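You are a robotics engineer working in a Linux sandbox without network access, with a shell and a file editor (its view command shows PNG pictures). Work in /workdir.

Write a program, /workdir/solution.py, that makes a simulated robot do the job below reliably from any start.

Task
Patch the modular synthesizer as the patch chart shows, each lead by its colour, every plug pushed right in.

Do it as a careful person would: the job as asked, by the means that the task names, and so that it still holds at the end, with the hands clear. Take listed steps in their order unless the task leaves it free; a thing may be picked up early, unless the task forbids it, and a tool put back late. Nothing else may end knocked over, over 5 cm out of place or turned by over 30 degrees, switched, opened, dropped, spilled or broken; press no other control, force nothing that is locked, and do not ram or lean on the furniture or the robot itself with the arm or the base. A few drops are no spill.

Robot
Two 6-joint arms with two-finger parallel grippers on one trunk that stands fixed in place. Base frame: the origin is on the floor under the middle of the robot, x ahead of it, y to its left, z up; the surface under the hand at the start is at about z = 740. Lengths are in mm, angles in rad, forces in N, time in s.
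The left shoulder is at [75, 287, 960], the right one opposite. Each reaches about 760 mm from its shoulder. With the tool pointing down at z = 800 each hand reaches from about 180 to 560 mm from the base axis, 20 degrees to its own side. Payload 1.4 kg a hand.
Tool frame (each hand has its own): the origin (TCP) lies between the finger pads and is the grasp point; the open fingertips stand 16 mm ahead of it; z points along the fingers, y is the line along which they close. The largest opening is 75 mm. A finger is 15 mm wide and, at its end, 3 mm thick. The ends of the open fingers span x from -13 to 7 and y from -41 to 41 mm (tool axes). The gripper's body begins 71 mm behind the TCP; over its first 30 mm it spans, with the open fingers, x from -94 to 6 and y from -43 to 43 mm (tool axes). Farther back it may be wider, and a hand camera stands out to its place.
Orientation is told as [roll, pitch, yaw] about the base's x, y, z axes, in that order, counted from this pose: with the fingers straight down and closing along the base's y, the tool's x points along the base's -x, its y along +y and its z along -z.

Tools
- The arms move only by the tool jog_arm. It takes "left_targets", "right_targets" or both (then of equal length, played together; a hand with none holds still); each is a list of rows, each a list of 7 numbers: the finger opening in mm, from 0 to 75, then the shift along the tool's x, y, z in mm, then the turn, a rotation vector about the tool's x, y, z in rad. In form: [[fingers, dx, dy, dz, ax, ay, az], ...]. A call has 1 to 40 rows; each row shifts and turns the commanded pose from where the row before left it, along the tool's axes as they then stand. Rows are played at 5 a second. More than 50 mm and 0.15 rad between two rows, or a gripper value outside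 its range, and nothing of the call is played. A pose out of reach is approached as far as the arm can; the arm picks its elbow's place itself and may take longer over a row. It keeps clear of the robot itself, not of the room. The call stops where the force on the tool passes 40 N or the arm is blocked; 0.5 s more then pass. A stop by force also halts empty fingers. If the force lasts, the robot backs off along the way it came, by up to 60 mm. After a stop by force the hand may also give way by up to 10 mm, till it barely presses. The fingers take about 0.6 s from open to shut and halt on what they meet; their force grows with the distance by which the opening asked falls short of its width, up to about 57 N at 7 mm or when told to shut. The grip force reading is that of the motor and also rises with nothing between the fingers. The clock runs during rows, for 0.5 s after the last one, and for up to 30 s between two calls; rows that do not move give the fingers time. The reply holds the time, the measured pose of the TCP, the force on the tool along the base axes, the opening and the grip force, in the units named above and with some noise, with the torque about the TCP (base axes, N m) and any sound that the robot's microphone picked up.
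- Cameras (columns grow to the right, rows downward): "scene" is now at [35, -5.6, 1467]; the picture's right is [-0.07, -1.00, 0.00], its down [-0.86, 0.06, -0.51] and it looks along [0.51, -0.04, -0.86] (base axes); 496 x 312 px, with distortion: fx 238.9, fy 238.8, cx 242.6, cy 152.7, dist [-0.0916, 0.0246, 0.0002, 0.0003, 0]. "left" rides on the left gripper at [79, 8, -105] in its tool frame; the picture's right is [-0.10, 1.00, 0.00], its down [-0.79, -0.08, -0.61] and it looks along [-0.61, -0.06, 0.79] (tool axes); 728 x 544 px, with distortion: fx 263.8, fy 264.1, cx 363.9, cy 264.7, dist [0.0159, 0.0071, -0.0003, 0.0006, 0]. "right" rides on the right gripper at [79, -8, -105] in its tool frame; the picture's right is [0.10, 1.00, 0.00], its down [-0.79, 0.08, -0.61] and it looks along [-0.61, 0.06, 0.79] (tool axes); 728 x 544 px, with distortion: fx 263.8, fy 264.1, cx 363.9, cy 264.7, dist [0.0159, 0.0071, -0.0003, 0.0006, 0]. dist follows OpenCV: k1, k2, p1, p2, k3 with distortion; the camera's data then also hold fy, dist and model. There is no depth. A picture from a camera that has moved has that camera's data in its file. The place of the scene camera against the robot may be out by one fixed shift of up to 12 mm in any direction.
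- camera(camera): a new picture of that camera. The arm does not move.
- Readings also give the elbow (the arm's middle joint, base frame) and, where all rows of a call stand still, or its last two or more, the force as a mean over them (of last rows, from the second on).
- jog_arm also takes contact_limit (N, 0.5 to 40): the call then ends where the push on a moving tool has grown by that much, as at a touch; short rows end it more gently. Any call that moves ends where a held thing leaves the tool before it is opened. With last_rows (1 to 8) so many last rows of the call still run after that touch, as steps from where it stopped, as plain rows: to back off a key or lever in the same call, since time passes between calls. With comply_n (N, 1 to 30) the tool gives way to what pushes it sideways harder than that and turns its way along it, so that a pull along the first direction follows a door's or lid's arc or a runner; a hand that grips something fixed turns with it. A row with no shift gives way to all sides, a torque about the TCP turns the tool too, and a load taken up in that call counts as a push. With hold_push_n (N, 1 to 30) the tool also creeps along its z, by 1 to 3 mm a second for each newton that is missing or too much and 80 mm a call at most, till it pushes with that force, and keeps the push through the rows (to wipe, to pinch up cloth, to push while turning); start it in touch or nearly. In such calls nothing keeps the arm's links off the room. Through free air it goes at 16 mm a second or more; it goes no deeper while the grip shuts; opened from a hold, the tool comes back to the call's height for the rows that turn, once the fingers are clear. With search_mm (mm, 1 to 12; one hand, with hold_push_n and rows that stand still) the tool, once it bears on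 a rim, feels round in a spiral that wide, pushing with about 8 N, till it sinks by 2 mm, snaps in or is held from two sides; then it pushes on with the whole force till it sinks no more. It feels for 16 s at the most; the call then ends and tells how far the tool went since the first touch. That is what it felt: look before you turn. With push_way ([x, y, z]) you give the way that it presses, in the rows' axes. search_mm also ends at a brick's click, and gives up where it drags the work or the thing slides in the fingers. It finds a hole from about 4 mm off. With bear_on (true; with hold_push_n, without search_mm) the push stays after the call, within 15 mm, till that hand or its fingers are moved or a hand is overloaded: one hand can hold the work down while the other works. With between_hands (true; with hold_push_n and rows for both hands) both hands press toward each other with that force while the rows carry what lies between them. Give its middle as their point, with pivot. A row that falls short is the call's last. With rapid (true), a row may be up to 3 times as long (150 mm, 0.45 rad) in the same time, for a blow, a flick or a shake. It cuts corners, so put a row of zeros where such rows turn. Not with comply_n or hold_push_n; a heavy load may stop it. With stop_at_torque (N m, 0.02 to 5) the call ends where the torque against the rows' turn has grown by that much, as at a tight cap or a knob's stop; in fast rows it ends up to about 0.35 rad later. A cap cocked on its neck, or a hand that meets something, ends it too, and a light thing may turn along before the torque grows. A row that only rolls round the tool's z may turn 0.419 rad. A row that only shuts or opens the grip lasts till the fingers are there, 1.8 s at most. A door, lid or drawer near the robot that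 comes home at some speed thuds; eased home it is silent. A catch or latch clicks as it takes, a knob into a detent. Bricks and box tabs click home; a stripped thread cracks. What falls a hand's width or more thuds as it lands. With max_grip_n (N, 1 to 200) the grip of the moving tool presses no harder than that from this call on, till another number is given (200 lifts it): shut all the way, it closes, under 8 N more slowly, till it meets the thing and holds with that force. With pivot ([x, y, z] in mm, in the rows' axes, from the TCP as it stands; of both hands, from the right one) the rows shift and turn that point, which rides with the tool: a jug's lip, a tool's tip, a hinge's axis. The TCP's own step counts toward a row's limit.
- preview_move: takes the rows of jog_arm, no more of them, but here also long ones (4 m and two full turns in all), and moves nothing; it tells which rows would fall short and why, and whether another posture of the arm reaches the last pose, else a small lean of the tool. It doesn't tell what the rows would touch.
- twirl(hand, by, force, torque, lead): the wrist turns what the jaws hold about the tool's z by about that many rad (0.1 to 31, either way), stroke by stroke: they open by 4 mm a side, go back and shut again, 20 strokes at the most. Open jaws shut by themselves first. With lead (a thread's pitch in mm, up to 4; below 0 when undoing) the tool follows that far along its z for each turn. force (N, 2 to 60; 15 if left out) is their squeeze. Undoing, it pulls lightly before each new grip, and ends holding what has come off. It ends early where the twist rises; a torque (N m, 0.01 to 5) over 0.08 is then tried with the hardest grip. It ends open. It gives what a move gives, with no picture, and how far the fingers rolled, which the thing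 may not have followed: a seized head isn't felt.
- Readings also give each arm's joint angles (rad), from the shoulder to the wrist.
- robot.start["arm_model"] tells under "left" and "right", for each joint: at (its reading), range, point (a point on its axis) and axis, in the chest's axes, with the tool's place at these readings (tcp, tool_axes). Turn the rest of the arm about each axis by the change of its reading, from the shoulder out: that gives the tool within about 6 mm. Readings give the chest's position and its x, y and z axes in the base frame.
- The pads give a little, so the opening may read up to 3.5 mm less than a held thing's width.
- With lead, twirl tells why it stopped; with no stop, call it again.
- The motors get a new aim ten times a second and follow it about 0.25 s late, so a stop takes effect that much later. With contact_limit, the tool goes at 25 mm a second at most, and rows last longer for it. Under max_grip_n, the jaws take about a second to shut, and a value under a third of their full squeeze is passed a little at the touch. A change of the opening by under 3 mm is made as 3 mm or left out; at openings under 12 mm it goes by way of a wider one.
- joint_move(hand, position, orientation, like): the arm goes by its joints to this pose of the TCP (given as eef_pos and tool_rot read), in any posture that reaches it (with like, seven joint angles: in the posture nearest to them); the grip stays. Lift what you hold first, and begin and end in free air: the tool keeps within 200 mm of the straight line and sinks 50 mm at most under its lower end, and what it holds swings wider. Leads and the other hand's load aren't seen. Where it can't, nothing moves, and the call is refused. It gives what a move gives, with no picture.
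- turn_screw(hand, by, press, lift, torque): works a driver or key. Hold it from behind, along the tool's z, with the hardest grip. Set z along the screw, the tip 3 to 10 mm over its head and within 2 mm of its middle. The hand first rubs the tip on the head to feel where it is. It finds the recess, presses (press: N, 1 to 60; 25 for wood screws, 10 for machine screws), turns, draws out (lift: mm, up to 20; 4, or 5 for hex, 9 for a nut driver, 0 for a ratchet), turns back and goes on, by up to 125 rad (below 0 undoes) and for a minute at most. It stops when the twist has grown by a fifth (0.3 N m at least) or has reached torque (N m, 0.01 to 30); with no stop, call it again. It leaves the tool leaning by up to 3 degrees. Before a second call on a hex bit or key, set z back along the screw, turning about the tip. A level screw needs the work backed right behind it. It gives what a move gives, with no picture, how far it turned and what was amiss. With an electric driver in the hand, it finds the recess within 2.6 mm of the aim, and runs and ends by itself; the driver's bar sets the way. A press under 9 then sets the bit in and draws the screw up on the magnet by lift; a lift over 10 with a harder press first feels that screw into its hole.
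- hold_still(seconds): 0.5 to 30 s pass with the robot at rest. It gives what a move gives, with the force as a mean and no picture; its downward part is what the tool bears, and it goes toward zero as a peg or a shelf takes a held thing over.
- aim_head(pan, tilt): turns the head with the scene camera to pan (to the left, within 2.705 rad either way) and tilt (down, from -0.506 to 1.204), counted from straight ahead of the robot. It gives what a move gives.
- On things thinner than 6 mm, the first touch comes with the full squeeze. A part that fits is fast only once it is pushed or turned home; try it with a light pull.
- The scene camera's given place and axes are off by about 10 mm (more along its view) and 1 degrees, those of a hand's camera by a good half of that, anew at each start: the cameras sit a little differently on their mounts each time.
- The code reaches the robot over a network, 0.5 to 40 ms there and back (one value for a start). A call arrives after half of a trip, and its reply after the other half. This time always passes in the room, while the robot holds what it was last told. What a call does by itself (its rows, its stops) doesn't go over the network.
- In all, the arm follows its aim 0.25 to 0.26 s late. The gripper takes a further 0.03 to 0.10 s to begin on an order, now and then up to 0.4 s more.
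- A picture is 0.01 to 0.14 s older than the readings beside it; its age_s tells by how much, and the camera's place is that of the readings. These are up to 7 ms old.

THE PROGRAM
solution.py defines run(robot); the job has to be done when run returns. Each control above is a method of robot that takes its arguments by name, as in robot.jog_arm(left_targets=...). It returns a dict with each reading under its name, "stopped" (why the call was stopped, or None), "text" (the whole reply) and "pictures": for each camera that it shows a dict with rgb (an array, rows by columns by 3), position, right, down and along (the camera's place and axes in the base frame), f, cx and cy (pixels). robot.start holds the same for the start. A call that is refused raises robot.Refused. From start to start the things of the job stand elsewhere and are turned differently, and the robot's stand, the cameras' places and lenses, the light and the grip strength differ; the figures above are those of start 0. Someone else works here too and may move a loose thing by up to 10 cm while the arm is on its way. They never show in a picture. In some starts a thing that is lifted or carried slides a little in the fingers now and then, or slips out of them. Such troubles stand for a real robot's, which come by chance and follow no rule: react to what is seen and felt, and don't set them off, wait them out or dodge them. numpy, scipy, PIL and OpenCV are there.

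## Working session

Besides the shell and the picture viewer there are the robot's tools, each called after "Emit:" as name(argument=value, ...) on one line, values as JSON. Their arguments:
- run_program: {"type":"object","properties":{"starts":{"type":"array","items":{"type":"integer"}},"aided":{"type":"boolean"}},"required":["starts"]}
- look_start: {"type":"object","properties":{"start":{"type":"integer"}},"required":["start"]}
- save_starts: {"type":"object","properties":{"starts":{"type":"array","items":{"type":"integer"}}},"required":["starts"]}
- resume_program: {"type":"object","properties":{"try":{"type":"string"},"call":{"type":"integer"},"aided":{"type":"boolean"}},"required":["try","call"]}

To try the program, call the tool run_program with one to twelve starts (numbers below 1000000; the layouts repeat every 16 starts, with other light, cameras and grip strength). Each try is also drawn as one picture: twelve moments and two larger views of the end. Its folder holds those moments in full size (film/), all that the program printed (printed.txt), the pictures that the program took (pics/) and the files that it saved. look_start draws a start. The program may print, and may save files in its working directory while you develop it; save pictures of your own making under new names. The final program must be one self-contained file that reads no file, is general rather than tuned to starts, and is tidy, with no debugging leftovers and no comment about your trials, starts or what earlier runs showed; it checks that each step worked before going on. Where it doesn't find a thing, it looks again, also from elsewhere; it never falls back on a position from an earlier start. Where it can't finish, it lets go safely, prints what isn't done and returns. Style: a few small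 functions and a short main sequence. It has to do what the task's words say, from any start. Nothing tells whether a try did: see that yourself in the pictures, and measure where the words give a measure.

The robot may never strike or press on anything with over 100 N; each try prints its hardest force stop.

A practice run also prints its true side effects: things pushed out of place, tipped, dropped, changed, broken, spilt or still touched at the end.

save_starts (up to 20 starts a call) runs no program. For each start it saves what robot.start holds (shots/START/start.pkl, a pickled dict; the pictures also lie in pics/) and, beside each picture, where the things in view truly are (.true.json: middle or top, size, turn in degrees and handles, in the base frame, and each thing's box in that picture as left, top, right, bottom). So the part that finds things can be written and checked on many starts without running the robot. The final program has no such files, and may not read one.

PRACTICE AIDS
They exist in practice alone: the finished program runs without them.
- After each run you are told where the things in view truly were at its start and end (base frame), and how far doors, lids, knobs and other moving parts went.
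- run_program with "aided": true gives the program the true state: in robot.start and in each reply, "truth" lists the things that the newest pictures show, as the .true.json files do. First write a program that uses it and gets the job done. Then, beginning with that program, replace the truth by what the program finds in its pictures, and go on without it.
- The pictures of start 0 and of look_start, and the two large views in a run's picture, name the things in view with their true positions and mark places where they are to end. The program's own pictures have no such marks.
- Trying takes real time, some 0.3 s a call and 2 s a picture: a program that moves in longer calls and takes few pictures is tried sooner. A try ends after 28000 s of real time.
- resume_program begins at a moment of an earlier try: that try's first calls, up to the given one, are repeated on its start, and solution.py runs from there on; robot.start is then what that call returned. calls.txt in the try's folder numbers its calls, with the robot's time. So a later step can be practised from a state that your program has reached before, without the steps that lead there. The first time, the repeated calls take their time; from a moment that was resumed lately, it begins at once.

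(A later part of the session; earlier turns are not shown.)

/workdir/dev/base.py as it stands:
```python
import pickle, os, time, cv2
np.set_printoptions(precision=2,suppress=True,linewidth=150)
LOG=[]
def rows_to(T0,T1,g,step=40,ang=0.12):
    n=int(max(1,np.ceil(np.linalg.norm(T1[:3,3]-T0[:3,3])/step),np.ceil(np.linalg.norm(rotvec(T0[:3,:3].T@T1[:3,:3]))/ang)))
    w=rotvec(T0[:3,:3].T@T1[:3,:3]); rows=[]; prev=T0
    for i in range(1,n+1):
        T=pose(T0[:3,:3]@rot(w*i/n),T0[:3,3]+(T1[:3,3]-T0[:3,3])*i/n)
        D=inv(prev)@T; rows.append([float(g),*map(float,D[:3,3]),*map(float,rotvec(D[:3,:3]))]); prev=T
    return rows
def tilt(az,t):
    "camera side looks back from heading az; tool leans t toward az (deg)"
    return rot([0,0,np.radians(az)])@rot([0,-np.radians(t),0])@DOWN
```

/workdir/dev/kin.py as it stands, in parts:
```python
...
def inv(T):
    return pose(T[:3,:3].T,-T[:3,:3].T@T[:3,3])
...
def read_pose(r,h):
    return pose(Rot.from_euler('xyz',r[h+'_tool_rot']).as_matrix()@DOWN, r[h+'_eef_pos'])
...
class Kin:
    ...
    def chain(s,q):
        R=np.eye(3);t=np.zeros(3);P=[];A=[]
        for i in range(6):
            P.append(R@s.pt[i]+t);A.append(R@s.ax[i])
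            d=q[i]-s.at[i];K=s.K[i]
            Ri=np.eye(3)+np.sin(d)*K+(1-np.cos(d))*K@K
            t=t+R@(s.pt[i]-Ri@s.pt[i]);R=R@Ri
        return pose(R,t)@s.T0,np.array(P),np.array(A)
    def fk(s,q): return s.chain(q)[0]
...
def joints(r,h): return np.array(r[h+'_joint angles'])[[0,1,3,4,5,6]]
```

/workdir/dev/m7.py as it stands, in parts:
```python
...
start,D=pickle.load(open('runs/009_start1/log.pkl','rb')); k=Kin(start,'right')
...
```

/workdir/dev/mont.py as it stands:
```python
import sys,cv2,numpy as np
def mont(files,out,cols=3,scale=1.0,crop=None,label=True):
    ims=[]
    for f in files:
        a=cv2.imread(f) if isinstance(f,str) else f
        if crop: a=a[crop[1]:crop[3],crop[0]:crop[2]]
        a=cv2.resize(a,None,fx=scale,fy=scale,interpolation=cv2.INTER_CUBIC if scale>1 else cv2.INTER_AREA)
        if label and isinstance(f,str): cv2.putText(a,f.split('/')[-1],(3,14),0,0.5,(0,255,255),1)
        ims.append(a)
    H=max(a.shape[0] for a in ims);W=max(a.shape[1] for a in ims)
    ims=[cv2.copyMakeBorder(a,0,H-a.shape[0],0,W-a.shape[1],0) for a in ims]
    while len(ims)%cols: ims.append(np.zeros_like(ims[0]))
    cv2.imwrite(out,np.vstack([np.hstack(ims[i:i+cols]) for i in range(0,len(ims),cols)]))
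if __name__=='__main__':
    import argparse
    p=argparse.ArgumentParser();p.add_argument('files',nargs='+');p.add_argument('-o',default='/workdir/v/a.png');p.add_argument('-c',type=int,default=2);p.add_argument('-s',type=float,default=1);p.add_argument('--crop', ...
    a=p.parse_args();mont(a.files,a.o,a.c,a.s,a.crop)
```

```bash
cd /workdir && python3 - <<'E'
import json,glob,numpy as np
for s in range(16):
    seen={}
    for f in glob.glob(f'shots/{s}/pics/*.true.json'):
        d=json.load(open(f))['things']
        for t in d:
            c=t.get('centre',t.get('top'))
            seen[(t['name'],tuple(int(x) for x in c))]=t
    print('--',s,[ (k[1],t['yaw']) for k,t in seen.items() if 'synth' in k[0]])
    for col in ['red','yellow','blue','green','pink']:
        print('   ',col,[ (k[1][:2] if k[1][2]<748 else k[1],int(t['yaw']))+((t['tilt'],) if abs(t['tilt']-90)>2 else ()) for k,t in seen.items() if col+' plug' in k[0]], [int(t['top_z']) for k,t in seen.items() if col+' patch' in k[0] and t['top_z']>748])
E
```

```text
-- 0 [((536, -40, 770), -91.0)]
    red [((430, -256), -166), ((389, -267), -166)] []
    yellow [((288, 134), 31, 86), ((325, 157), 30)] []
    blue [((700, -84), 175), ((658, -80), 175)] []
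    green [((379, 137), -26, 87), ((409, 115), -23, 87)] []
    pink [((326, -61), 179, 87), ((293, -59), -178)] [750]
-- 1 []
    red [((406, -262), 178), ((364, -261), 178)] []
    yellow [((348, 73), -14), ((389, 63), -14)] []
    blue [((678, -160), -158), ((639, -175), -158)] []
    green [((487, 208), -32), ((522, 185), -32)] [803]
    pink [((312, -164), -177), ((270, -165), -178)] []
-- 2 []
    red [((503, -296), -152), ((465, -315), -152)] []
    yellow [((289, 134), 7), ((330, 139), 7)] []
    blue [((679, -151), 152), ((642, -132), 152)] []
    green [((362, 183), 0), ((404, 183), 0)] []
    pink [((345, -199), -167), ((304, -209), -167)] []
-- 3 [((525, 36, 771), -88.0)]
    red [((468, -257), 167), ((434, -250), 171)] []
    yellow [((288, 253), -29), ((325, 232), -29)] []
    blue [((560, -230), -163), ((523, -242), -164)] []
    green [((373, 192), 16), ((413, 204), 16)] []
    pink [((329, -248), 167), ((288, -238), 167)] []
-- 4 [((539, 2, 770), -90.0)]
    red [((405, -77), 163), ((365, -65), 164)] []
    yellow [((352, 299), -20), ((391, 284), -20)] []
    blue [((683, -184), 155)] []
    green [((381, 200), -15), ((421, 189), -15)] []
    pink [((469, -271), 146), ((434, -248), 146)] []
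-- 5 [((525, -19, 770), -90.0)]
    red [((481, -282), 176), ((439, -279), 176)] []
    yellow [((361, 286), 3), ((403, 289), 3)] []
    blue [((681, -197), 179), ((639, -196), 179)] []
    green [((387, 94), -15), ((428, 82), -15)] []
    pink [((321, -142), 152), ((285, -122), 151)] []
-- 6 []
    red [((518, -236), 177), ((476, -233), 179)] []
    yellow [((295, 336), -20), ((335, 322), -20)] []
    blue [((688, -16), -172), ((647, -21), -172)] []
    green [((381, 179), 22), ((420, 195), 22)] []
    pink [((365, -175), 153), ((327, -155), 153)] []
-- 7 []
    red [((503, -280), -163), ((463, -293), -163)] []
    yellow [((287, 186), 4), ((329, 189), 4)] []
    blue [((688, -189), 169)] []
    green [((359, 73), -11), ((400, 64), -11)] []
    pink [((384, -251), 147), ((352, -228), 144)] []
-- 8 []
    red [((424, -218), -179), ((382, -218), -179)] []
    yellow [((274, 238), -11), ((315, 230), -11)] []
    blue [((686, -59), -180), ((644, -59), -180)] []
    green [((270, 145), 1, 87), ((313, 149), 1)] []
    pink [((351, -144), 169), ((310, -136), 169)] []
-- 9 []
    red [((431, -151), -164), ((399, -156), -163, 87)] []
    yellow [((288, 253), 27), ((326, 273), 27)] []
    blue [((692, -8), 166)] []
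    green [((400, 284), 2), ((442, 286), 2)] []
    pink [((407, -239), 179), ((365, -238), -180)] []
-- 10 []
    red [((494, -276), -171), ((453, -284), -170)] []
    yellow [((296, 264), 4), ((338, 267), 4)] []
    blue [((691, -141), -171), ((649, -147), -171)] []
    green [((373, 168), -20), ((407, 154), -23)] []
    pink [((347, -247), 148), ((311, -224), 148)] []
-- 11 []
    red [((454, -313), -138), ((418, -331), -140)] []
    yellow [((325, 235), -20), ((364, 221), -20)] []
    blue [((676, -240), -168), ((635, -249), -168)] []
    green [((364, 70), 17), ((404, 83), 17)] []
    pink [((321, -289), 158), ((290, -275), 159)] [749]
-- 12 [((545, 15, 770), -87.0)]
    red [((425, -89), -151, 87), ((387, -109), -153, 87)] [749]
    yellow [((286, 150), -19), ((326, 136), -19)] []
    blue [((689, -116), -179)] []
    green [((383, 141), 10), ((425, 149), 10)] []
    pink [((334, -159), 151), ((296, -140), 152)] []
-- 13 [((525, -30, 770), -92.0)]
    red [((414, -117), -145), ((379, -141), -145)] []
    yellow [((351, 287), 13), ((392, 296), 13)] []
    blue [((695, -79), -180), ((653, -79), -180)] []
    green [((374, 98), 27), ((411, 117), 27)] []
    pink [((406, -297), 162), ((366, -283), 162)] []
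-- 14 [((487, 326, 770), -40.0)]
    red [((609, 74), -165), ((568, 64), -167)] []
    yellow [((255, 221), 64), ((273, 259), 64)] [750]
    blue [((671, 385), -131), ((644, 353), -131)] []
    green [((232, 441), 62), ((248, 479), 66)] []
    pink [((407, 151), -150), ((371, 130), -150)] []
-- 15 [((541, 29, 770), -86.0)]
    red [((503, -247), -179), ((461, -247), -179)] []
    yellow [((334, 281), 32), ((369, 304), 32)] []
    blue [] []
    green [((362, 192), 15), ((405, 202), 14, 87)] []
    pink [((409, -284), 177), ((368, -281), 177)] []
```

```bash
cd /workdir && python3 dev/mont.py runs/005_start1/pics/004_scene.png -c 1 -s 2.5 -o v/a.png; python3 dev/mont.py runs/007_start1/pics/{028,037,047,054}_right.png -c 2 -o v/b.png; python3 dev/mont.py runs/010_start1/pics/{079,098,111,113}_right.png -c 2 -o v/c.png
```

```text
(no output)
```

View /workdir/v/a.png

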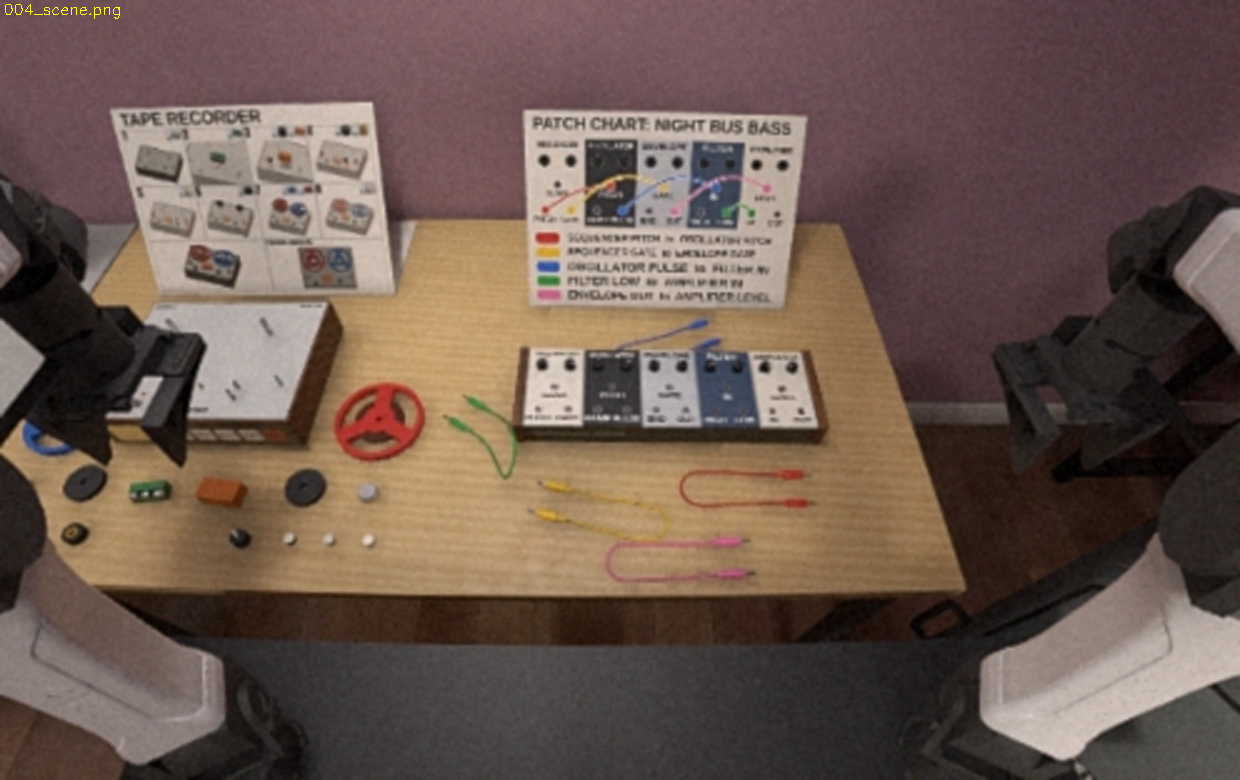

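View /workdir/v/b.png

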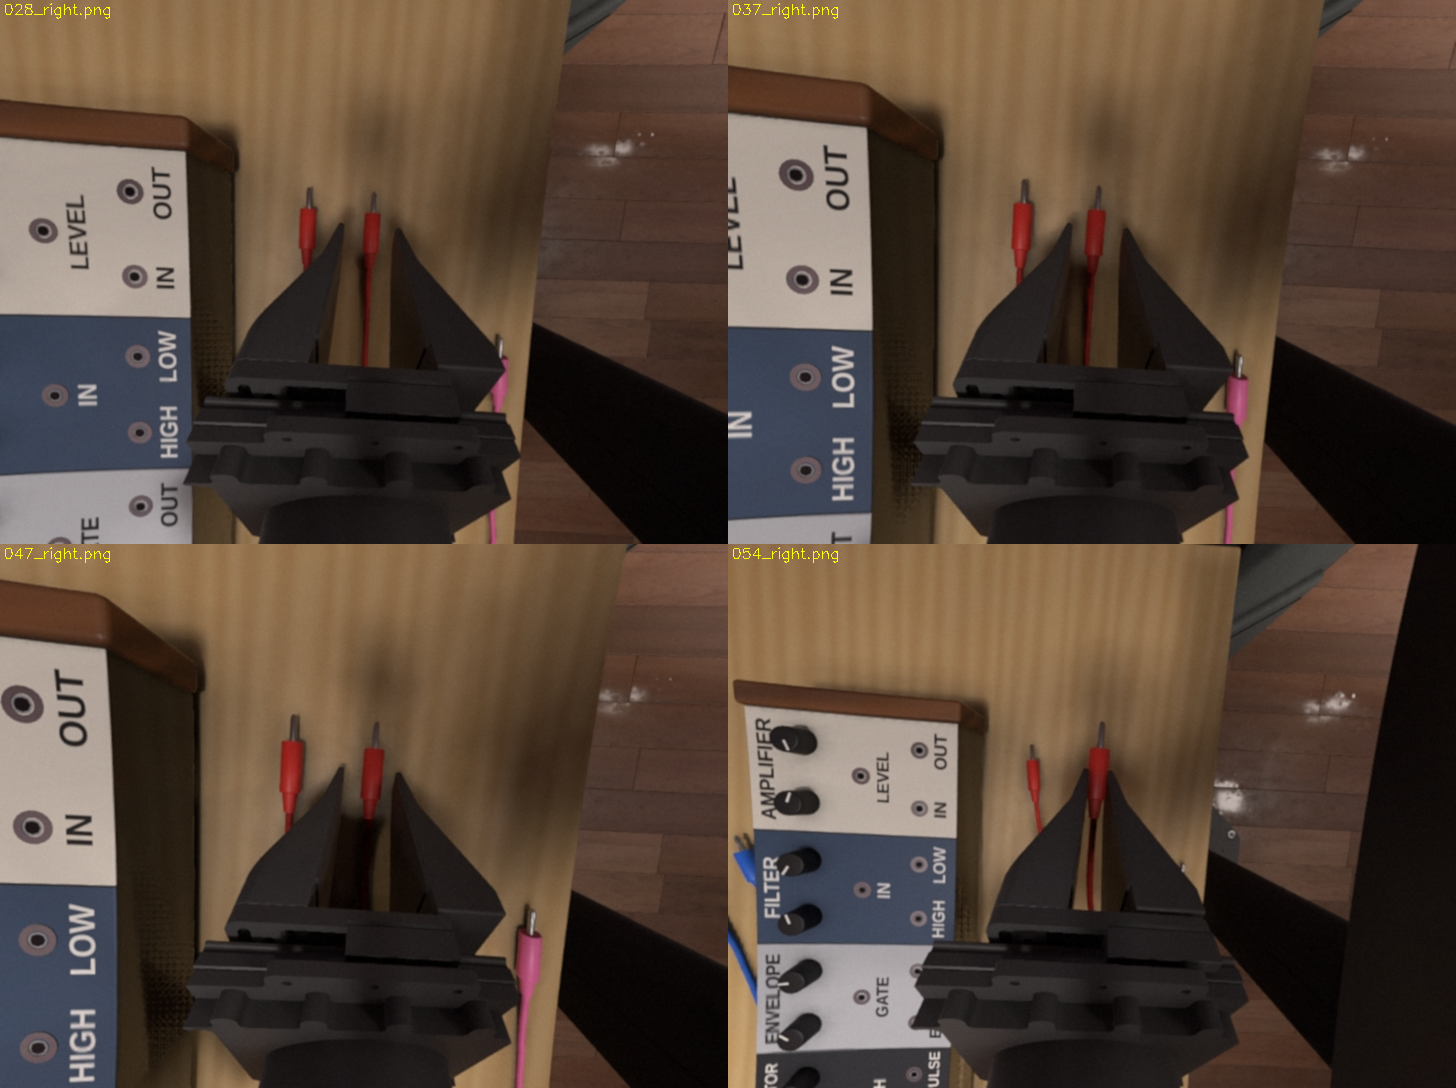

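View /workdir/v/c.png

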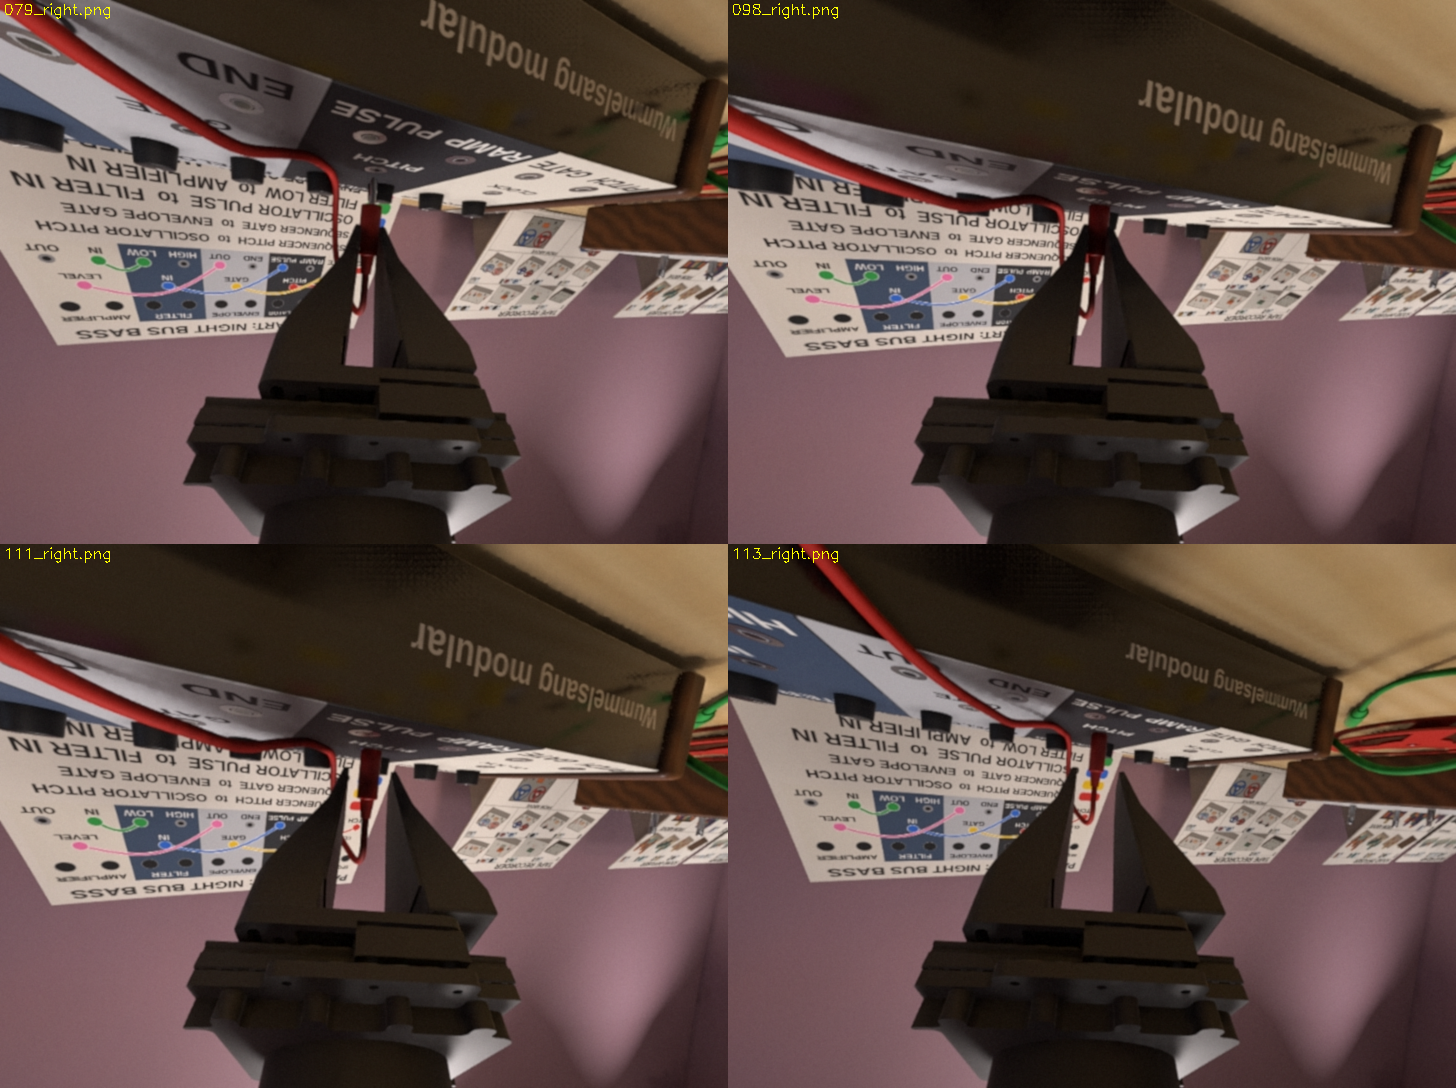

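```bash
cd /workdir && cat > dev/m9.py <<'E'
exec(open('dev/kin.py').read()); import pickle
np.set_printoptions(precision=3,suppress=True,linewidth=150)
for s in (0,5):
  st=pickle.load(open(f'shots/{s}/start.pkl','rb'))
  print(st['chest position'],st['chest axes'])
  for h in ('left','right'):
    k=Kin(st,h)
    q=np.array([0,np.pi/2,np.pi/2,0,np.pi/2,0])
    F,P,A=k.chain(q); print(h,k.at,'\n',k.rng.T,'\n',np.c_[P,A],'\n',F[:3])
    print('fk err',(inv(k.fk(joints(st,h)))@read_pose(st,h))[:3,3])
print(st.keys()); print(st['arm_model']['left'].keys())
E
python3 dev/m9.py; cat dev/m7.py; cat dev/m8.py; tail -40 runs/010_start1/printed.txt; ls runs/010_start1 runs/009_start1
```

```text
[0.1, 0.1, 960.1] [[1.0, -0.0004, 0.0], [0.0004, 1.0, 0.0], [0.0, 0.0, 1.0]]
left [0.685 0.132 1.491 1.514 1.575 0.679] 
 [[-2.583 -1.536  0.035 -1.536  0.035 -2.059]
 [ 3.019  2.059  3.054  1.536  3.107  2.059]] 
 [[ 60.1   300.1   919.2     0.      0.     -1.   ]
 [ 80.138 300.062 960.1     0.      1.      0.   ]
 [344.117 300.038 960.175   0.      1.      0.   ]
 [404.18  300.043 715.146   0.      1.      0.   ]
 [443.678 300.058 641.145   1.     -0.      0.   ]
 [404.14  300.063 605.844  -0.     -0.      1.   ]] 
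 [[ -1.      0.      0.    360.197]
 [  0.      1.      0.    300.052]
 [ -0.      0.     -1.    474.824]]
fk err [ 0.01  -0.123  0.441]
right [0.518 0.226 1.583 1.347 1.567 0.513] 
 [[-2.583 -1.536  0.035 -1.536  0.035 -2.059]
 [ 3.019  2.059  3.054  1.536  3.107  2.059]] 
 [[  60.1   -299.9    919.2      0.       0.       1.   ]
 [  80.119 -299.921  960.1      0.       1.       0.   ]
 [ 344.145 -299.857  960.098    0.       1.      -0.   ]
 [ 404.091 -299.913  715.126    0.       1.       0.   ]
 [ 443.632 -299.957  641.11    -1.       0.       0.   ]
 [ 404.081 -299.901  605.813   -0.       0.      -1.   ]] 
 [[  -1.      -0.      -0.     360.108]
 [  -0.       1.       0.    -299.894]
 [   0.       0.      -1.     474.847]]
fk err [ 0.133 -0.307 -0.122]
[0.1, -0.1, 960.0] [[1.0, -0.0004, 0.0], [0.0004, 1.0, 0.0], [0.0, 0.0, 1.0]]
left [0.579 0.335 1.438 1.361 1.56  0.573] 
 [[-2.583 -1.536  0.035 -1.536  0.035 -2.059]
 [ 3.019  2.059  3.054  1.536  3.107  2.059]] 
 [[ 60.1   299.9   919.1     0.      0.     -1.   ]
 [ 80.097 299.823 960.      0.      1.      0.   ]
 [344.139 299.824 960.      0.      1.     -0.   ]
 [404.132 299.849 715.046   0.      1.      0.   ]
 [443.698 299.888 641.054   1.      0.     -0.   ]
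 [404.133 299.9   605.741  -0.      0.      1.   ]] 
 [[ -1.     -0.      0.    360.172]
 [ -0.      1.     -0.    299.901]
 [ -0.     -0.     -1.    474.754]]
fk err [ 0.415  0.13  -0.158]
right [-0.586  0.087  1.75   1.303  1.584 -0.582] 
 [[-2.583 -1.536  0.035 -1.536  0.035 -2.059]
 [ 3.019  2.059  3.054  1.536  3.107  2.059]] 
 [[  60.1   -300.1    919.1      0.       0.       1.   ]
 [  80.097 -300.028  960.      -0.       1.       0.   ]
 [ 344.095 -300.013  959.981   -0.       1.      -0.   ]
 [ 404.129 -300.051  714.952   -0.       1.      -0.   ]
 [ 443.579 -300.044  640.869   -1.      -0.       0.   ]
 [ 404.093 -300.043  605.649   -0.      -0.      -1.   ]] 
 [[  -1.      -0.      -0.     360.051]
 [  -0.       1.       0.    -300.069]
 [   0.       0.      -1.     474.583]]
fk err [0.278 0.039 0.145]
dict_keys(['stopped', 'text', 'time_s', 'left_eef_pos', 'left_tool_rot', 'left_wrist_force', 'left_ft_torque', 'left_finger_gap', 'left_gripper_force', 'left_joint angles', 'left_elbow', 'right_eef_pos', 'right_tool_rot', 'right_wrist_force', 'right_ft_torque', 'right_finger_gap', 'right_gripper_force', 'right_joint angles', 'right_elbow', 'chest position', 'chest axes', 'head pan, tilt', 'pictures', 'arm_model'])
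dict_keys(['at', 'range', 'point', 'axis', 'slides', 'tcp', 'tool_axes'])
exec(open('dev/kin.py').read()); exec(open('dev/base.py').read())
start,D=pickle.load(open('runs/009_start1/log.pkl','rb')); k=Kin(start,'right')
E=[];Tq=[]
for qc,q,F,M in D:
    T,P,A=k.chain(q); tau=np.cross(A,T[:3,3]-P)@np.array(F)/1000+A@np.array(M)
    E.append(qc-q);Tq.append(-tau)
E=np.array(E);Tq=np.array(Tq)
for j in range(6):
    c=np.polyfit(E[:,j],Tq[:,j],1); print(j,c,'range',E[:,j].min(),E[:,j].max(),'res',np.std(Tq[:,j]-np.polyval(c,E[:,j])))
print(np.array([d[2] for d in D])[:10])
exec(open('dev/kin.py').read()); exec(open('dev/base.py').read()); exec(open('dev/panel.py').read())
import sys; sys.path.insert(0,'dev'); from mont import mont
out=pickle.load(open('runs/011_start1/log.pkl','rb')); ims=[]
for i in [0,1,2,3,4,5]:
    pic,T,gap=out[i]; v=View(pic,T); o=T[:3,3]; print(o)
    # resample on the vertical plane through the tool z that faces the camera
    u=unit(np.cross([0,0,1],o*[1,1,0])); 
    ax=np.argmax(np.abs(u)); 
    if abs(u[ax])>0.85: u=np.eye(3)[ax]*np.sign(u[ax])
    a=np.arange(-130,130,0.4); z=np.arange(-190,30,0.4)
    X=a[None,:,None]*u+z[:,None,None]*np.array([0,0,1.0])
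    im=v.sample(pic['rgb'][...,::-1].copy(),v.project(X)); im=(255*(im/255.)**0.55).astype(np.uint8)
    for k in range(-120,121,20): cv2.line(im,(int((k+130)/0.4),0),(int((k+130)/0.4),len(z)),(0,200,200) if k else (0,0,255),1) if k%40==0 else None; cv2.putText(im,str(k),(int((k+130)/0.4)-10,len(z)-5),0,0.35,(0,255,255))
    for k in range(-180,21,20): cv2.line(im,(0,int((k+190)/0.4)),(len(a) if k%40==0 else 10,int((k+190)/0.4)),(0,200,200) if k else (0,0,255),1); cv2.putText(im,str(k),(12,int((k+190)/0.4)+4),0,0.35,(0,255,255))
    cv2.putText(im,f'u={u} cam={o.astype(int)}',(50,15),0,0.45,(0,255,0)); ims.append(im)
mont(ims,'v/a.png',3)
 settle 5 [-0.24 -0.18 -0.58]
 look right 83 117 0 [-0.2  -0.29 -0.31  0.9  -0.53 -0.74] True
[([-105.0, -51.0, -31.0], -90.0, 55), ([0.0, 80.0, 33.0], 110.0, 0)] [-1.92 79.27 36.41]
32 1 [-3.58 79.1  32.09] [-0.29  0.28 -0.11] dq [-0.67 -1.71 -4.23 12.8   1.74 -0.35] [0.9, 0.8, 1.7] ([-2.0, 79.0, 28.0], 110.0, 1) []
28 2 [-3.22 79.47 30.84] [-0.07  0.13 -0.17] dq [-0.67 -8.19 -3.85 14.95  1.74  1.67] [0.5, -0.6, 2.0] ([-1.0, 80.0, 28.0], 110.0, 1) []
24 3 [-3.59 79.53 27.36] [-0.07  0.09 -0.02] dq [ -0.67 -10.61  -1.47  13.98  -0.26  -0.33] [-0.5, -0.6, 4.7] ([-1.0, 80.0, 25.0], 110.0, 0) []
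21 5 [-3.69 79.89 26.35] [0.01 0.08 0.08] dq [ -0.67 -16.27  -1.52  18.69  -2.26  -0.33] [-1.3, -1.1, 7.0] ([-1.0, 80.0, 24.0], 110.0, 0) []
19 8 [-4.9  79.65 20.74] [-0.06  0.17  0.14] dq [ 0.33 -9.08  3.85  8.13 -2.26 -0.33] [-1.3, 0.3, 8.8] ([-1.0, 80.0, 21.0], 110.0, 0) []
STOPPED stopped in row 7 (right hand): the arm was blocked; the commanded pose is now the measured one
19 11 [-3.37 79.49 22.98] [ 0.07 -0.31 -0.15] dq [  0.34 -11.05   3.76   2.17   3.75  -0.34] [-2.1, -1.5, 2.7] ([-1.0, 80.0, 20.0], 110.0, 0) ['stops so far: 1', 'stopped in row 7 (right hand): the arm was blocked; the commanded pose is now the measured one']
STOPPED stopped in row 21 (right hand): the arm was blocked; the commanded pose is now the measured one
19 14 [-3.07 79.5  22.82] [ 0.28 -0.65 -0.2 ] dq [  0.33  -9.01   8.67 -11.77   4.74  -0.35] [-2.7, -1.2, 3.5] ([-1.0, 80.0, 19.0], 110.0, 0) ['stops so far: 2', 'stopped in row 21 (right hand): the arm was blocked; the commanded pose is now the measured one']
STOPPED stopped in row 24 (right hand): the arm was blocked; the commanded pose is now the measured one
19 17 [-3.67 79.47 17.9 ] [ 0.23 -0.33 -0.02] dq [ -0.67   3.06   8.59 -18.72  -0.26  -0.39] [1.1, -0.2, 0.6] ([-1.0, 80.0, 15.0], 111.0, 0) ['heard: snap', 'stops so far: 3', 'stopped in row 24 (right hand): the arm was blocked; the commanded pose is now the measured one']
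STOPPED stopped in row 27 (right hand): the arm was blocked; the commanded pose is now the measured one
19 20 [-3.97 79.64 17.95] [ 0.58 -0.07  0.43] dq [ -4.67   1.09  10.63 -18.76 -14.26  -0.32] [1.2, 1.1, -0.3] ([-1.0, 80.0, 15.0], 111.0, 1) ['stops so far: 4', 'stopped in row 27 (right hand): the arm was blocked; the commanded pose is now the measured one']
STOPPED stopped in row 32 (right hand): the arm was blocked; the commanded pose is now the measured one
19 24 [-5.04 79.05 17.29] [0.69 0.15 0.65] dq [ -6.7   -0.81  15.51 -19.68 -21.27  -0.21] [-4.0, -2.4, 5.2] ([-2.0, 80.0, 15.0], 112.0, 3) ['stops so far: 5', 'stopped in row 32 (right hand): the arm was blocked; the commanded pose is now the measured one']
STOPPED stopped in row 16 (right hand): the arm was blocked; the commanded pose is now the measured one
19 10 [-4.45 79.63 18.51] [-0.18  0.61  0.41] dq [ -2.67  -3.08  -3.15  16.13 -10.26  -2.33] [-2.5, -1.7, 3.8] ([-2.0, 80.0, 15.0], 112.0, 2) ['stops so far: 6', 'stopped in row 16 (right hand): the arm was blocked; the commanded pose is now the measured one']
19 0 [-4.79 80.05 18.57] [-0.26  0.55  0.38] dq [-0.65 -2.9  -3.29 16.05 -7.18 -2.45] [-0.4, 0.2, 1.6] ([-2.0, 80.0, 15.0], 112.0, 2) ['stops so far: 6']
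[([-105.0, -51.0, -31.0], -90.0, 54), ([-2.0, 80.0, 15.0], 112.0, 1)] ['stops so far: 6'] [-4.79 80.05 18.57]
[([-105.0, -51.0, -31.0], -90.0, 54), ([-2.0, 80.0, 15.0], 112.0, 1)]
[([-105.0, -51.0, -31.0], -90.0, 54), ([-2.0, 80.0, 15.0], 112.0, 1)]
runs/009_start1:
calls.txt
film
film.png
log.pkl
pics
printed.txt
solution.py

runs/010_start1:
calls.txt
film
film.png
pics
printed.txt
solution.py
```

```bash
mkdir -p /workdir/src && cd /workdir && cat > src/a_geom.py <<'E'
"""Patch the modular synthesizer as its patch chart shows.

Everything is reckoned in the panel's frame: origin in the middle of the panel's top, x toward the knobs,
y to the left, z up. Lengths are in mm.
"""
import cv2
import numpy as np
from scipy.spatial.transform import Rotation

DOWN = np.diag([-1.0, 1.0, -1.0])
UP = np.array([0.0, 0.0, 1.0])


# ---------------------------------------------------------------- geometry

def unit(v):
    return v / (np.linalg.norm(v, axis=-1, keepdims=True) + 1e-12)


def rot(vector):
    return Rotation.from_rotvec(vector).as_matrix()


def rotvec(R):
    return Rotation.from_matrix(R).as_rotvec()


def euler(axes, *angles):
    return Rotation.from_euler(axes, np.stack(np.broadcast_arrays(*angles), -1)).as_matrix()


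def pose(R, place, point=(0, 0, 0)):
    """The pose, or poses, with axes R that bring the own `point` to `place`."""
    p = place - (R @ np.asarray(point, float)[..., None])[..., 0]
    T = np.zeros(p.shape[:-1] + (4, 4))
    T[..., :3, :3], T[..., :3, 3], T[..., 3, 3] = R, p, 1
    return T


def shifted(T, by):
    return pose(T[..., :3, :3], T[..., :3, 3] + by)


def nudged(T, d):
    return pose(rot(d[:3]) @ T[:3, :3], T[:3, 3] + d[3:])


def between(A, B):
    """The turn and the shift that lead from pose A to pose B."""
    return np.r_[rotvec(B[:3, :3] @ A[:3, :3].T), B[:3, 3] - A[:3, 3]]


def apply(T, points):
    moved = np.atleast_2d(points) @ np.swapaxes(T[..., :3, :3], -1, -2) + T[..., None, :3, 3]
    return moved[..., 0, :] if np.ndim(points) == 1 else moved


def inv(T):
    return np.linalg.inv(T)


def leaning(heading, lean):
    """Tool axes with the fingers leaning from straight down toward `heading`, the camera behind them."""
    return euler('ZY', np.radians(heading), -np.radians(lean)) @ DOWN


def grid(*axes):
    return np.stack(np.meshgrid(*axes, indexing='ij'), -1).reshape(-1, len(axes)).astype(float)


class Linkage:
    """Closed-form kinematics of one arm, in the base frame."""
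    UPPER, FORE, BEND, WRIST, TCP = 264.0, 252.25, 0.2402, 74.1, np.array([44.0, 0.0, 166.3])
    LOW = np.array([-2.0, -1.3, 0.58, -1.44, 0.15, -1.98])
    HIGH = np.array([2.0, 1.95, 2.75, 1.44, 2.99, 1.98])

    def __init__(self, side):
        self.foot = np.array([60.1, 300.0 * side, 960.0])

    def reach_out(self, q):
        """The elbow, the forearm's end and the wrist's centre."""
        fore = q[..., 1] + q[..., 2] - self.BEND
        angles = np.stack([q[..., 1], fore, fore + self.BEND + q[..., 3]], -1)
        lengths = np.array([self.UPPER, self.FORE, self.WRIST])
        out, up = 20 + np.cumsum(lengths * np.sin(angles), -1), np.cumsum(lengths * np.cos(angles), -1)
        return self.foot + np.stack([out * np.cos(q[..., :1]), out * np.sin(q[..., :1]), up], -1)

    def fk(self, q):
        R = euler('ZYX', q[..., 0], q[..., 1:4].sum(-1) - np.pi, np.pi / 2 - q[..., 4]) @ leaning(-np.degrees(q[..., 5]), 0)
        return pose(R, self.reach_out(q)[..., 2, :], -self.TCP)

    def ik(self, T):
        w = apply(T, -self.TCP) - self.foot
        q1 = np.arctan2(w[..., 1], w[..., 0])
        pitch, side, roll = Rotation.from_matrix(euler('ZY', -q1, 0) @ T[..., :3, :3] @ DOWN).as_euler('YXZ').T
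        out = np.hypot(w[..., 0], w[..., 1]) - 20 + self.WRIST * np.sin(pitch)
        up = w[..., 2] + self.WRIST * np.cos(pitch)
        cos = (out ** 2 + up ** 2 - self.UPPER ** 2 - self.FORE ** 2) / (2 * self.UPPER * self.FORE)
        bend = np.arccos(np.clip(cos, -1, 1)) - np.maximum(cos - 1, 0)
        q2 = np.arctan2(out, up) - np.arctan2(self.FORE * np.sin(bend), self.UPPER + self.FORE * np.cos(bend))
        q3 = bend + self.BEND
        return np.stack([q1, q2, q3, pitch + np.pi - q2 - q3, np.pi / 2 - side, -roll], -1)

    def slack(self, q):
        """How far the joints are from their nearest limit; below 0 the pose is out of reach."""
        return np.minimum(q - self.LOW, self.HIGH - q).min(-1)

    def slopes(self, q, point):
        """How the tool's `point` moves with each joint."""
        return (apply(self.fk(q + 1e-5 * np.eye(6)), point) - apply(self.fk(q), point)).T / 1e-5


def tool_reading(reply, hand):
    return pose(euler('xyz', *reply[hand + '_tool_rot']) @ DOWN, np.array(reply[hand + '_eef_pos']))
E
cat > dev/m10.py <<'E'
exec(open('src/a_geom.py').read()); import pickle
np.set_printoptions(precision=4,suppress=True,linewidth=150)
start,L=pickle.load(open('runs/005_start1/log.pkl','rb'))[:2]
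rs=[x for e in L for x in e if isinstance(x,dict) and 'left_joint angles' in x]
for h,side in (('left',1),('right',-1)):
    k=Linkage(side); T=np.array([tool_reading(r,h) for r in rs]); q=k.ik(T)
    Q=np.array([r[h+'_joint angles'] for r in rs])[:,[0,1,3,4,5,6]]
    if side==1: Q=Q*[-1,1,1,1,-1,-1]+[0,0,0,0,np.pi,0]
    print(len(rs),(q-Q).mean(0),np.abs(q-Q).max(0),np.abs(k.fk(q)-T).max(), k.ik(T[3]),k.slopes(q[3],[0,0,0.]))
E
python3 dev/m10.py
```

```text
125 [-0.     -0.0005  0.0004 -0.      0.0002  0.0003] [0.0016 0.0046 0.0088 0.0055 0.0026 0.0044] 2.2737367544323206e-13 [0.4835 0.18   1.6139 1.3386 1.562  0.4805] [[-150.7012   20.8048 -209.1557 -212.9821   77.4029   -0.1339]
 [ 240.0992   10.9246 -109.8276 -111.8369 -146.9795   43.9966]
 [   0.     -262.6363 -215.3811   36.8319  -21.799     0.528 ]]
125 [-0.0002 -0.0005  0.0002  0.0003 -0.0002 -0.0004] [0.0016 0.0034 0.0057 0.0031 0.0022 0.0021] 3.410605131648481e-13 [0.6093 0.7823 1.2907 1.2012 2.4405 1.88  ] [[-166.8021  -74.9533 -228.5018 -174.9122   90.5712   40.121 ]
 [ 413.7992  -52.3101 -159.4719 -122.0716 -106.6608   17.4688]
 [   0.     -414.7927 -228.6873   14.9506   99.1603    4.5981]]
```

```bash
cd /workdir && cat src/a_geom.py > solution.py && cat >> solution.py <<'E'
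import pickle
np.set_printoptions(precision=1,suppress=True,linewidth=170)
D=np.array([5,18,20,15,10,9])/1000
L=[]
class A:
    def __init__(s,robot,h):
        s.robot,s.h=robot,h; s.k=Linkage(1 if h=='left' else -1); s.q=s.k.ik(tool_reading(robot.start,h)); s.aim=s.q.copy(); s.b=np.zeros(6)
    def play(s,path,tag=None):
        T=s.k.fk(np.vstack([s.aim,path])); S=inv(T[:-1])@T[1:]
        rows=np.c_[np.full(len(S),30),S[:,:3,3],rotvec(S[:,:3,:3])].tolist()
        r=s.robot.jog_arm(**{s.h+'_targets':rows}); q0=s.q; s.q=s.k.ik(tool_reading(r,s.h)); s.aim=np.array(path[-1])
        if r['stopped'] or 'out of reach' in r['text']: print('STOP',r['text']); s.aim=s.q.copy()
        L.append((s.h,tag,q0,s.aim,s.q,r[s.h+'_wrist_force'],r[s.h+'_ft_torque']))
        lag=s.aim-s.q; moved=np.abs(s.q-q0)>0.003
        s.b=np.where(moved,lag-np.sign(s.q-q0)*D,np.clip(s.b,lag-D,lag+D))
    def far(s,T):
        q=s.k.ik(T); n=int(np.abs(q-s.aim).max()/0.06)+1
        s.play(np.linspace(s.aim,q,n+1)[1:],'far')
    def near(s,T,tag):
        q=s.k.ik(T); e=q-s.q
        aim=q+s.b+np.clip(e/0.002,-1,1)*D*0.95
        s.play([(aim+s.aim)/2,aim,aim] if np.abs(e).max()>0.03 else [aim,aim],tag)
        return apply(s.k.fk(s.q),[25,0,27])-apply(T,[25,0,27]), (q-s.q)*1000
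def run(robot):
    rng=np.random.default_rng(0)
    for h,T0 in (('right',pose(leaning(25,58),np.array([500,-60,900.]))),('right',pose(leaning(80,-32),np.array([380,-250,850.]))),('left',pose(leaning(-25,58),np.array([500,160,900.])))):
        if h=='left' or not L: a=A(robot,h)
        a.far(T0); T=T0
        for size in (20,20,6,6,6,2,2,2,'z','z','z'):
            T=shifted(T0,rng.normal(size=3)*size) if size!='z' else shifted(T,[0,0,-5])
            print(h,size)
            for i in range(3):
                e,dq=a.near(T,(size,i)); print('   ',e,dq,a.b*1000)
    pickle.dump(L,open('log.pkl','wb'))
E
```

```text
(no output)
```

Emit:
run_program(starts=[1], aided=true)

```text
start 1: the program ran to its end; ended at 113 s after 102 calls; force stops 0; side effects: none; picture: runs/012_start1/film.png
truly, at the start (base frame, mm): red patch lead middle [388.0, -167.0, 743.0]; red plug middle [406.0, -262.0, 745.0], turned 178.0 degrees; red plug middle [364.0, -261.0, 745.0], turned 178.0 degrees; yellow patch lead middle [347.0, -24.0, 743.0]; yellow plug middle [348.0, 73.0, 745.0], turned -14.0 degrees; yellow plug middle [389.0, 63.0, 745.0], turned -14.0 degrees; blue patch lead middle [624.0, -79.0, 743.0]; blue plug middle [678.0, -160.0, 745.0], turned -158.0 degrees; blue plug middle [639.0, -175.0, 745.0], turned -158.0 degrees; green patch lead middle [443.0, 138.0, 765.0]; green plug middle [487.0, 208.0, 745.0], turned -32.0 degrees; green plug middle [522.0, 185.0, 745.0], turned -32.0 degrees; pink patch lead middle [288.0, -70.0, 743.0]; pink plug middle [312.0, -164.0, 745.0], turned -177.0 degrees; pink plug middle [270.0, -165.0, 745.0], turned -178.0 degrees; speed knob middle [308.0, 465.0, 748.0], turned -40.0 degrees
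truly, at the end (base frame, mm): red patch lead middle [388.0, -167.0, 743.0]; red plug middle [406.0, -262.0, 745.0], turned 178.0 degrees; red plug middle [364.0, -261.0, 745.0], turned 178.0 degrees; yellow patch lead middle [347.0, -24.0, 743.0]; yellow plug middle [348.0, 73.0, 745.0], turned -14.0 degrees; yellow plug middle [389.0, 63.0, 745.0], turned -14.0 degrees; blue patch lead middle [624.0, -79.0, 743.0]; blue plug middle [678.0, -160.0, 745.0], turned -158.0 degrees; blue plug middle [639.0, -175.0, 745.0], turned -158.0 degrees; green patch lead middle [443.0, 138.0, 765.0]; green plug middle [487.0, 208.0, 745.0], turned -32.0 degrees; green plug middle [522.0, 185.0, 745.0], turned -32.0 degrees; pink patch lead middle [288.0, -70.0, 743.0]; pink plug middle [312.0, -164.0, 745.0], turned -177.0 degrees; pink plug middle [270.0, -165.0, 745.0], turned -178.0 degrees; full reel middle [490.0, 319.0, 746.0], turned -90.0 degrees
    [-7.6  1.9 -6.4] [  2.9   5.5 -16.3 -12.7  10.7  12.7] [ -0.2  -0.3  -8.3 -10.6   3.9   7.3]
    [ 9.1 -1.5  7.1] [ -1.4  -7.   15.5  21.7  -3.3 -12.3] [-1.9 -8.3  8.2 11.8  0.1 -5.4]
left 6
    [-4.1 -1.  -2.5] [ 7.1  3.4 -5.9 -9.1 10.  10.1] [ 5.4 -5.8  3.2  2.  10.6  5.1]
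    [1.9 0.2 1.5] [ -4.1  -1.    2.9   4.  -10.7 -11.7] [ 1.1 -7.7  7.1  6.8 -0.6 -7. ]
    [-8.5  3.3 -8.4] [  0.8   3.7 -22.5  -7.    9.    7.7] [  2.1   5.3 -16.3  -1.    8.9   1.2]
left 6
    [ 7.3 -3.4  9.3] [ -3.3  -2.4  29.5  -8.6 -17.5  -8.4] [ -1.    3.7  14.2 -10.3  -9.2  -7.7]
    [-2.   2.6 -3.4] [ -2.4   1.1 -15.7  12.8   6.3   6.1] [-3.1  5.8 -2.5  3.2 -2.4 -1.1]
    [-0.2 -0.7  0. ] [ -0.1  -1.7   7.1 -11.1  -4.4  -0.6] [-3.1  5.8  5.6 -8.7 -7.2 -2.2]
left 2
    [ -3.4   2.6 -11. ] [ -0.8 -17.2 -20.4  24.6   4.8  -5.4] [ -4.1 -12.3 -15.8  16.6  -2.9  -8. ]
    [ 3.  -3.   9.8] [  3.   13.5  19.8 -21.5  -0.7   8.6] [ 2.   2.1  5.1 -5.6 -4.2  1.1]
    [-1.5  5.  -8.8] [ -7.  -14.7 -13.3  15.9   2.3 -11.3] [ -5.3 -13.5  -9.3  11.   -4.2 -10.7]
left 2
    [ 3.2 -2.5  8.9] [ -0.2  10.3  18.9 -17.7  -5.3  10.2] [ -5.3  -2.3  10.6  -7.5 -10.   -0. ]
    [-3.8  3.2 -6.6] [  2.3  -1.9 -21.   14.   14.9  -5.9] [ -5.3  -5.1 -11.3   7.3   5.4  -6.4]
    [ 2.4 -3.4  6.7] [ -0.4   5.   21.1 -21.2 -11.8   8.6] [ -5.3   1.2  10.7 -14.7  -6.9   2.7]
left 2
    [-3.3  0.7 -2.6] [  5.3   6.2 -25.   23.6  11.   -2.2] [  0.3   8.3 -15.3   9.6   4.7  -1.5]
    [ 4.5 -2.7  1.3] [ -0.9 -15.   28.1 -16.1  -7.8   4.6] [-0.9 -7.6 13.8 -7.2 -3.6  3.6]
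    [-4.1  3.7 -3.7] [  0.9   7.8 -25.8  15.9  13.   -5.5] [ -0.9   1.1 -13.    9.5   9.9  -2.4]
left z
    [ 7.8 -4.7  6.1] [ -0.7 -12.   31.3  -4.5 -13.1   3.5] [ -0.9 -11.8  19.3   5.7  -3.7   1.6]
    [-5.8  2.8 -1.7] [  1.9  16.  -22.8   0.2   8.9  -4.5] [-0.9  5.1 -4.5  6.7  5.7 -3.4]
    [ 3.1 -3.1 -1.2] [ -1.1 -17.   16.9  -1.1 -11.7   6.8] [ -0.9 -12.8  13.4   6.7  -6.4   3.9]
left z
    [-5.7  3.8 -4.4] [  1.6   8.4 -20.3  -1.4  12.1  -8.4] [-0.9 -3.5 -7.8  6.1  6.1 -5. ]
    [ 6.8 -4.5  6.5] [  0.1  -6.9  24.1   0.9 -10.    9. ] [ -0.9 -11.3  17.3   6.1  -4.4   4.4]
    [-7.4  3.6 -7.5] [ -0.2   3.4 -21.6  -4.    4.6  -8. ] [-0.9 -7.  -5.3 -6.3  0.8 -4. ]
left z
    [ 8.8 -4.1  9. ] [ 3.1 -2.9 20.8 12.4  2.5  9.1] [  6.8 -10.8  16.5   6.9   2.8   5.5]
    [-9.4  6.2 -7.9] [ -8.8   9.  -27.5  -8.8  -6.3  -9.6] [ -2.3  -0.8 -12.   -2.6  -4.   -4.6]
    [10.1 -2.2  7.6] [ 1.4 -9.  24.5 12.3  9.1  8.4] [ -0.6 -10.7  13.5  10.5   5.6   4.3]
```

```bash
cd /workdir && python3 -c "import matplotlib; print(matplotlib.__version__)"; cat > dev/plot.py <<'E'
import cv2,numpy as np
def scatter(series,title='',size=(480,360),xl=None,yl=None,lines=False):
    im=np.full((size[1],size[0],3),255,np.uint8)
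    X=np.concatenate([np.ravel(s[0]) for s in series]);Y=np.concatenate([np.ravel(s[1]) for s in series])
    xl=xl or (X.min(),X.max()+1e-9);yl=yl or (Y.min(),Y.max()+1e-9)
    f=lambda x,y:(int(40+(x-xl[0])/(xl[1]-xl[0])*(size[0]-50)),int(size[1]-25-(y-yl[0])/(yl[1]-yl[0])*(size[1]-45)))
    for t in np.linspace(*xl,5): cv2.line(im,f(t,yl[0]),f(t,yl[1]),(220,220,220)); cv2.putText(im,f'{t:.3g}',(f(t,0)[0]-12,size[1]-8),0,0.35,(0,0,0))
    for t in np.linspace(*yl,5): cv2.line(im,f(xl[0],t),f(xl[1],t),(220,220,220)); cv2.putText(im,f'{t:.3g}',(2,f(0,t)[1]+4),0,0.35,(0,0,0))
    for s,c in zip(series,[(0,0,220),(0,150,0),(220,0,0),(0,160,200),(200,0,200),(100,100,100)]*5):
        P=[f(x,y) for x,y in zip(s[0],s[1])]
        for p in P: cv2.circle(im,p,2,c,-1)
        if lines: cv2.polylines(im,[np.array(P)],False,c)
    cv2.putText(im,title,(45,14),0,0.5,(0,0,0)); return im
E
cat > dev/m11.py <<'E'
import pickle,sys; sys.path.insert(0,'dev'); from plot import *; from mont import mont
L=pickle.load(open('runs/012_start1/log.pkl','rb'))
G=[L[1:34],L[35:68],L[69:]]; ims=[]
for j in range(6):
    ims.append(scatter([([1000*(e[4]-e[2])[j] for e in g],[1000*(e[3]-e[4])[j] for e in g]) for g in G],f'J{j+1} lag vs move',xl=(-60,60),yl=(-40,40)))
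for j in range(6):
    ims.append(scatter([([1000*(e[3]-e[2])[j] for e in g],[1000*(e[4]-e[2])[j] for e in g]) for g in G],f'J{j+1} move vs initial lag',xl=(-60,60),yl=(-60,60)))
mont(ims,'v/a.png',3)
E
python3 dev/m11.py
```

```text
Traceback (most recent call last):
  File "<string>", line 1, in <module>
    import matplotlib; print(matplotlib.__version__)
    ^^^^^^^^^^^^^^^^^
ModuleNotFoundError: No module named 'matplotlib'
```

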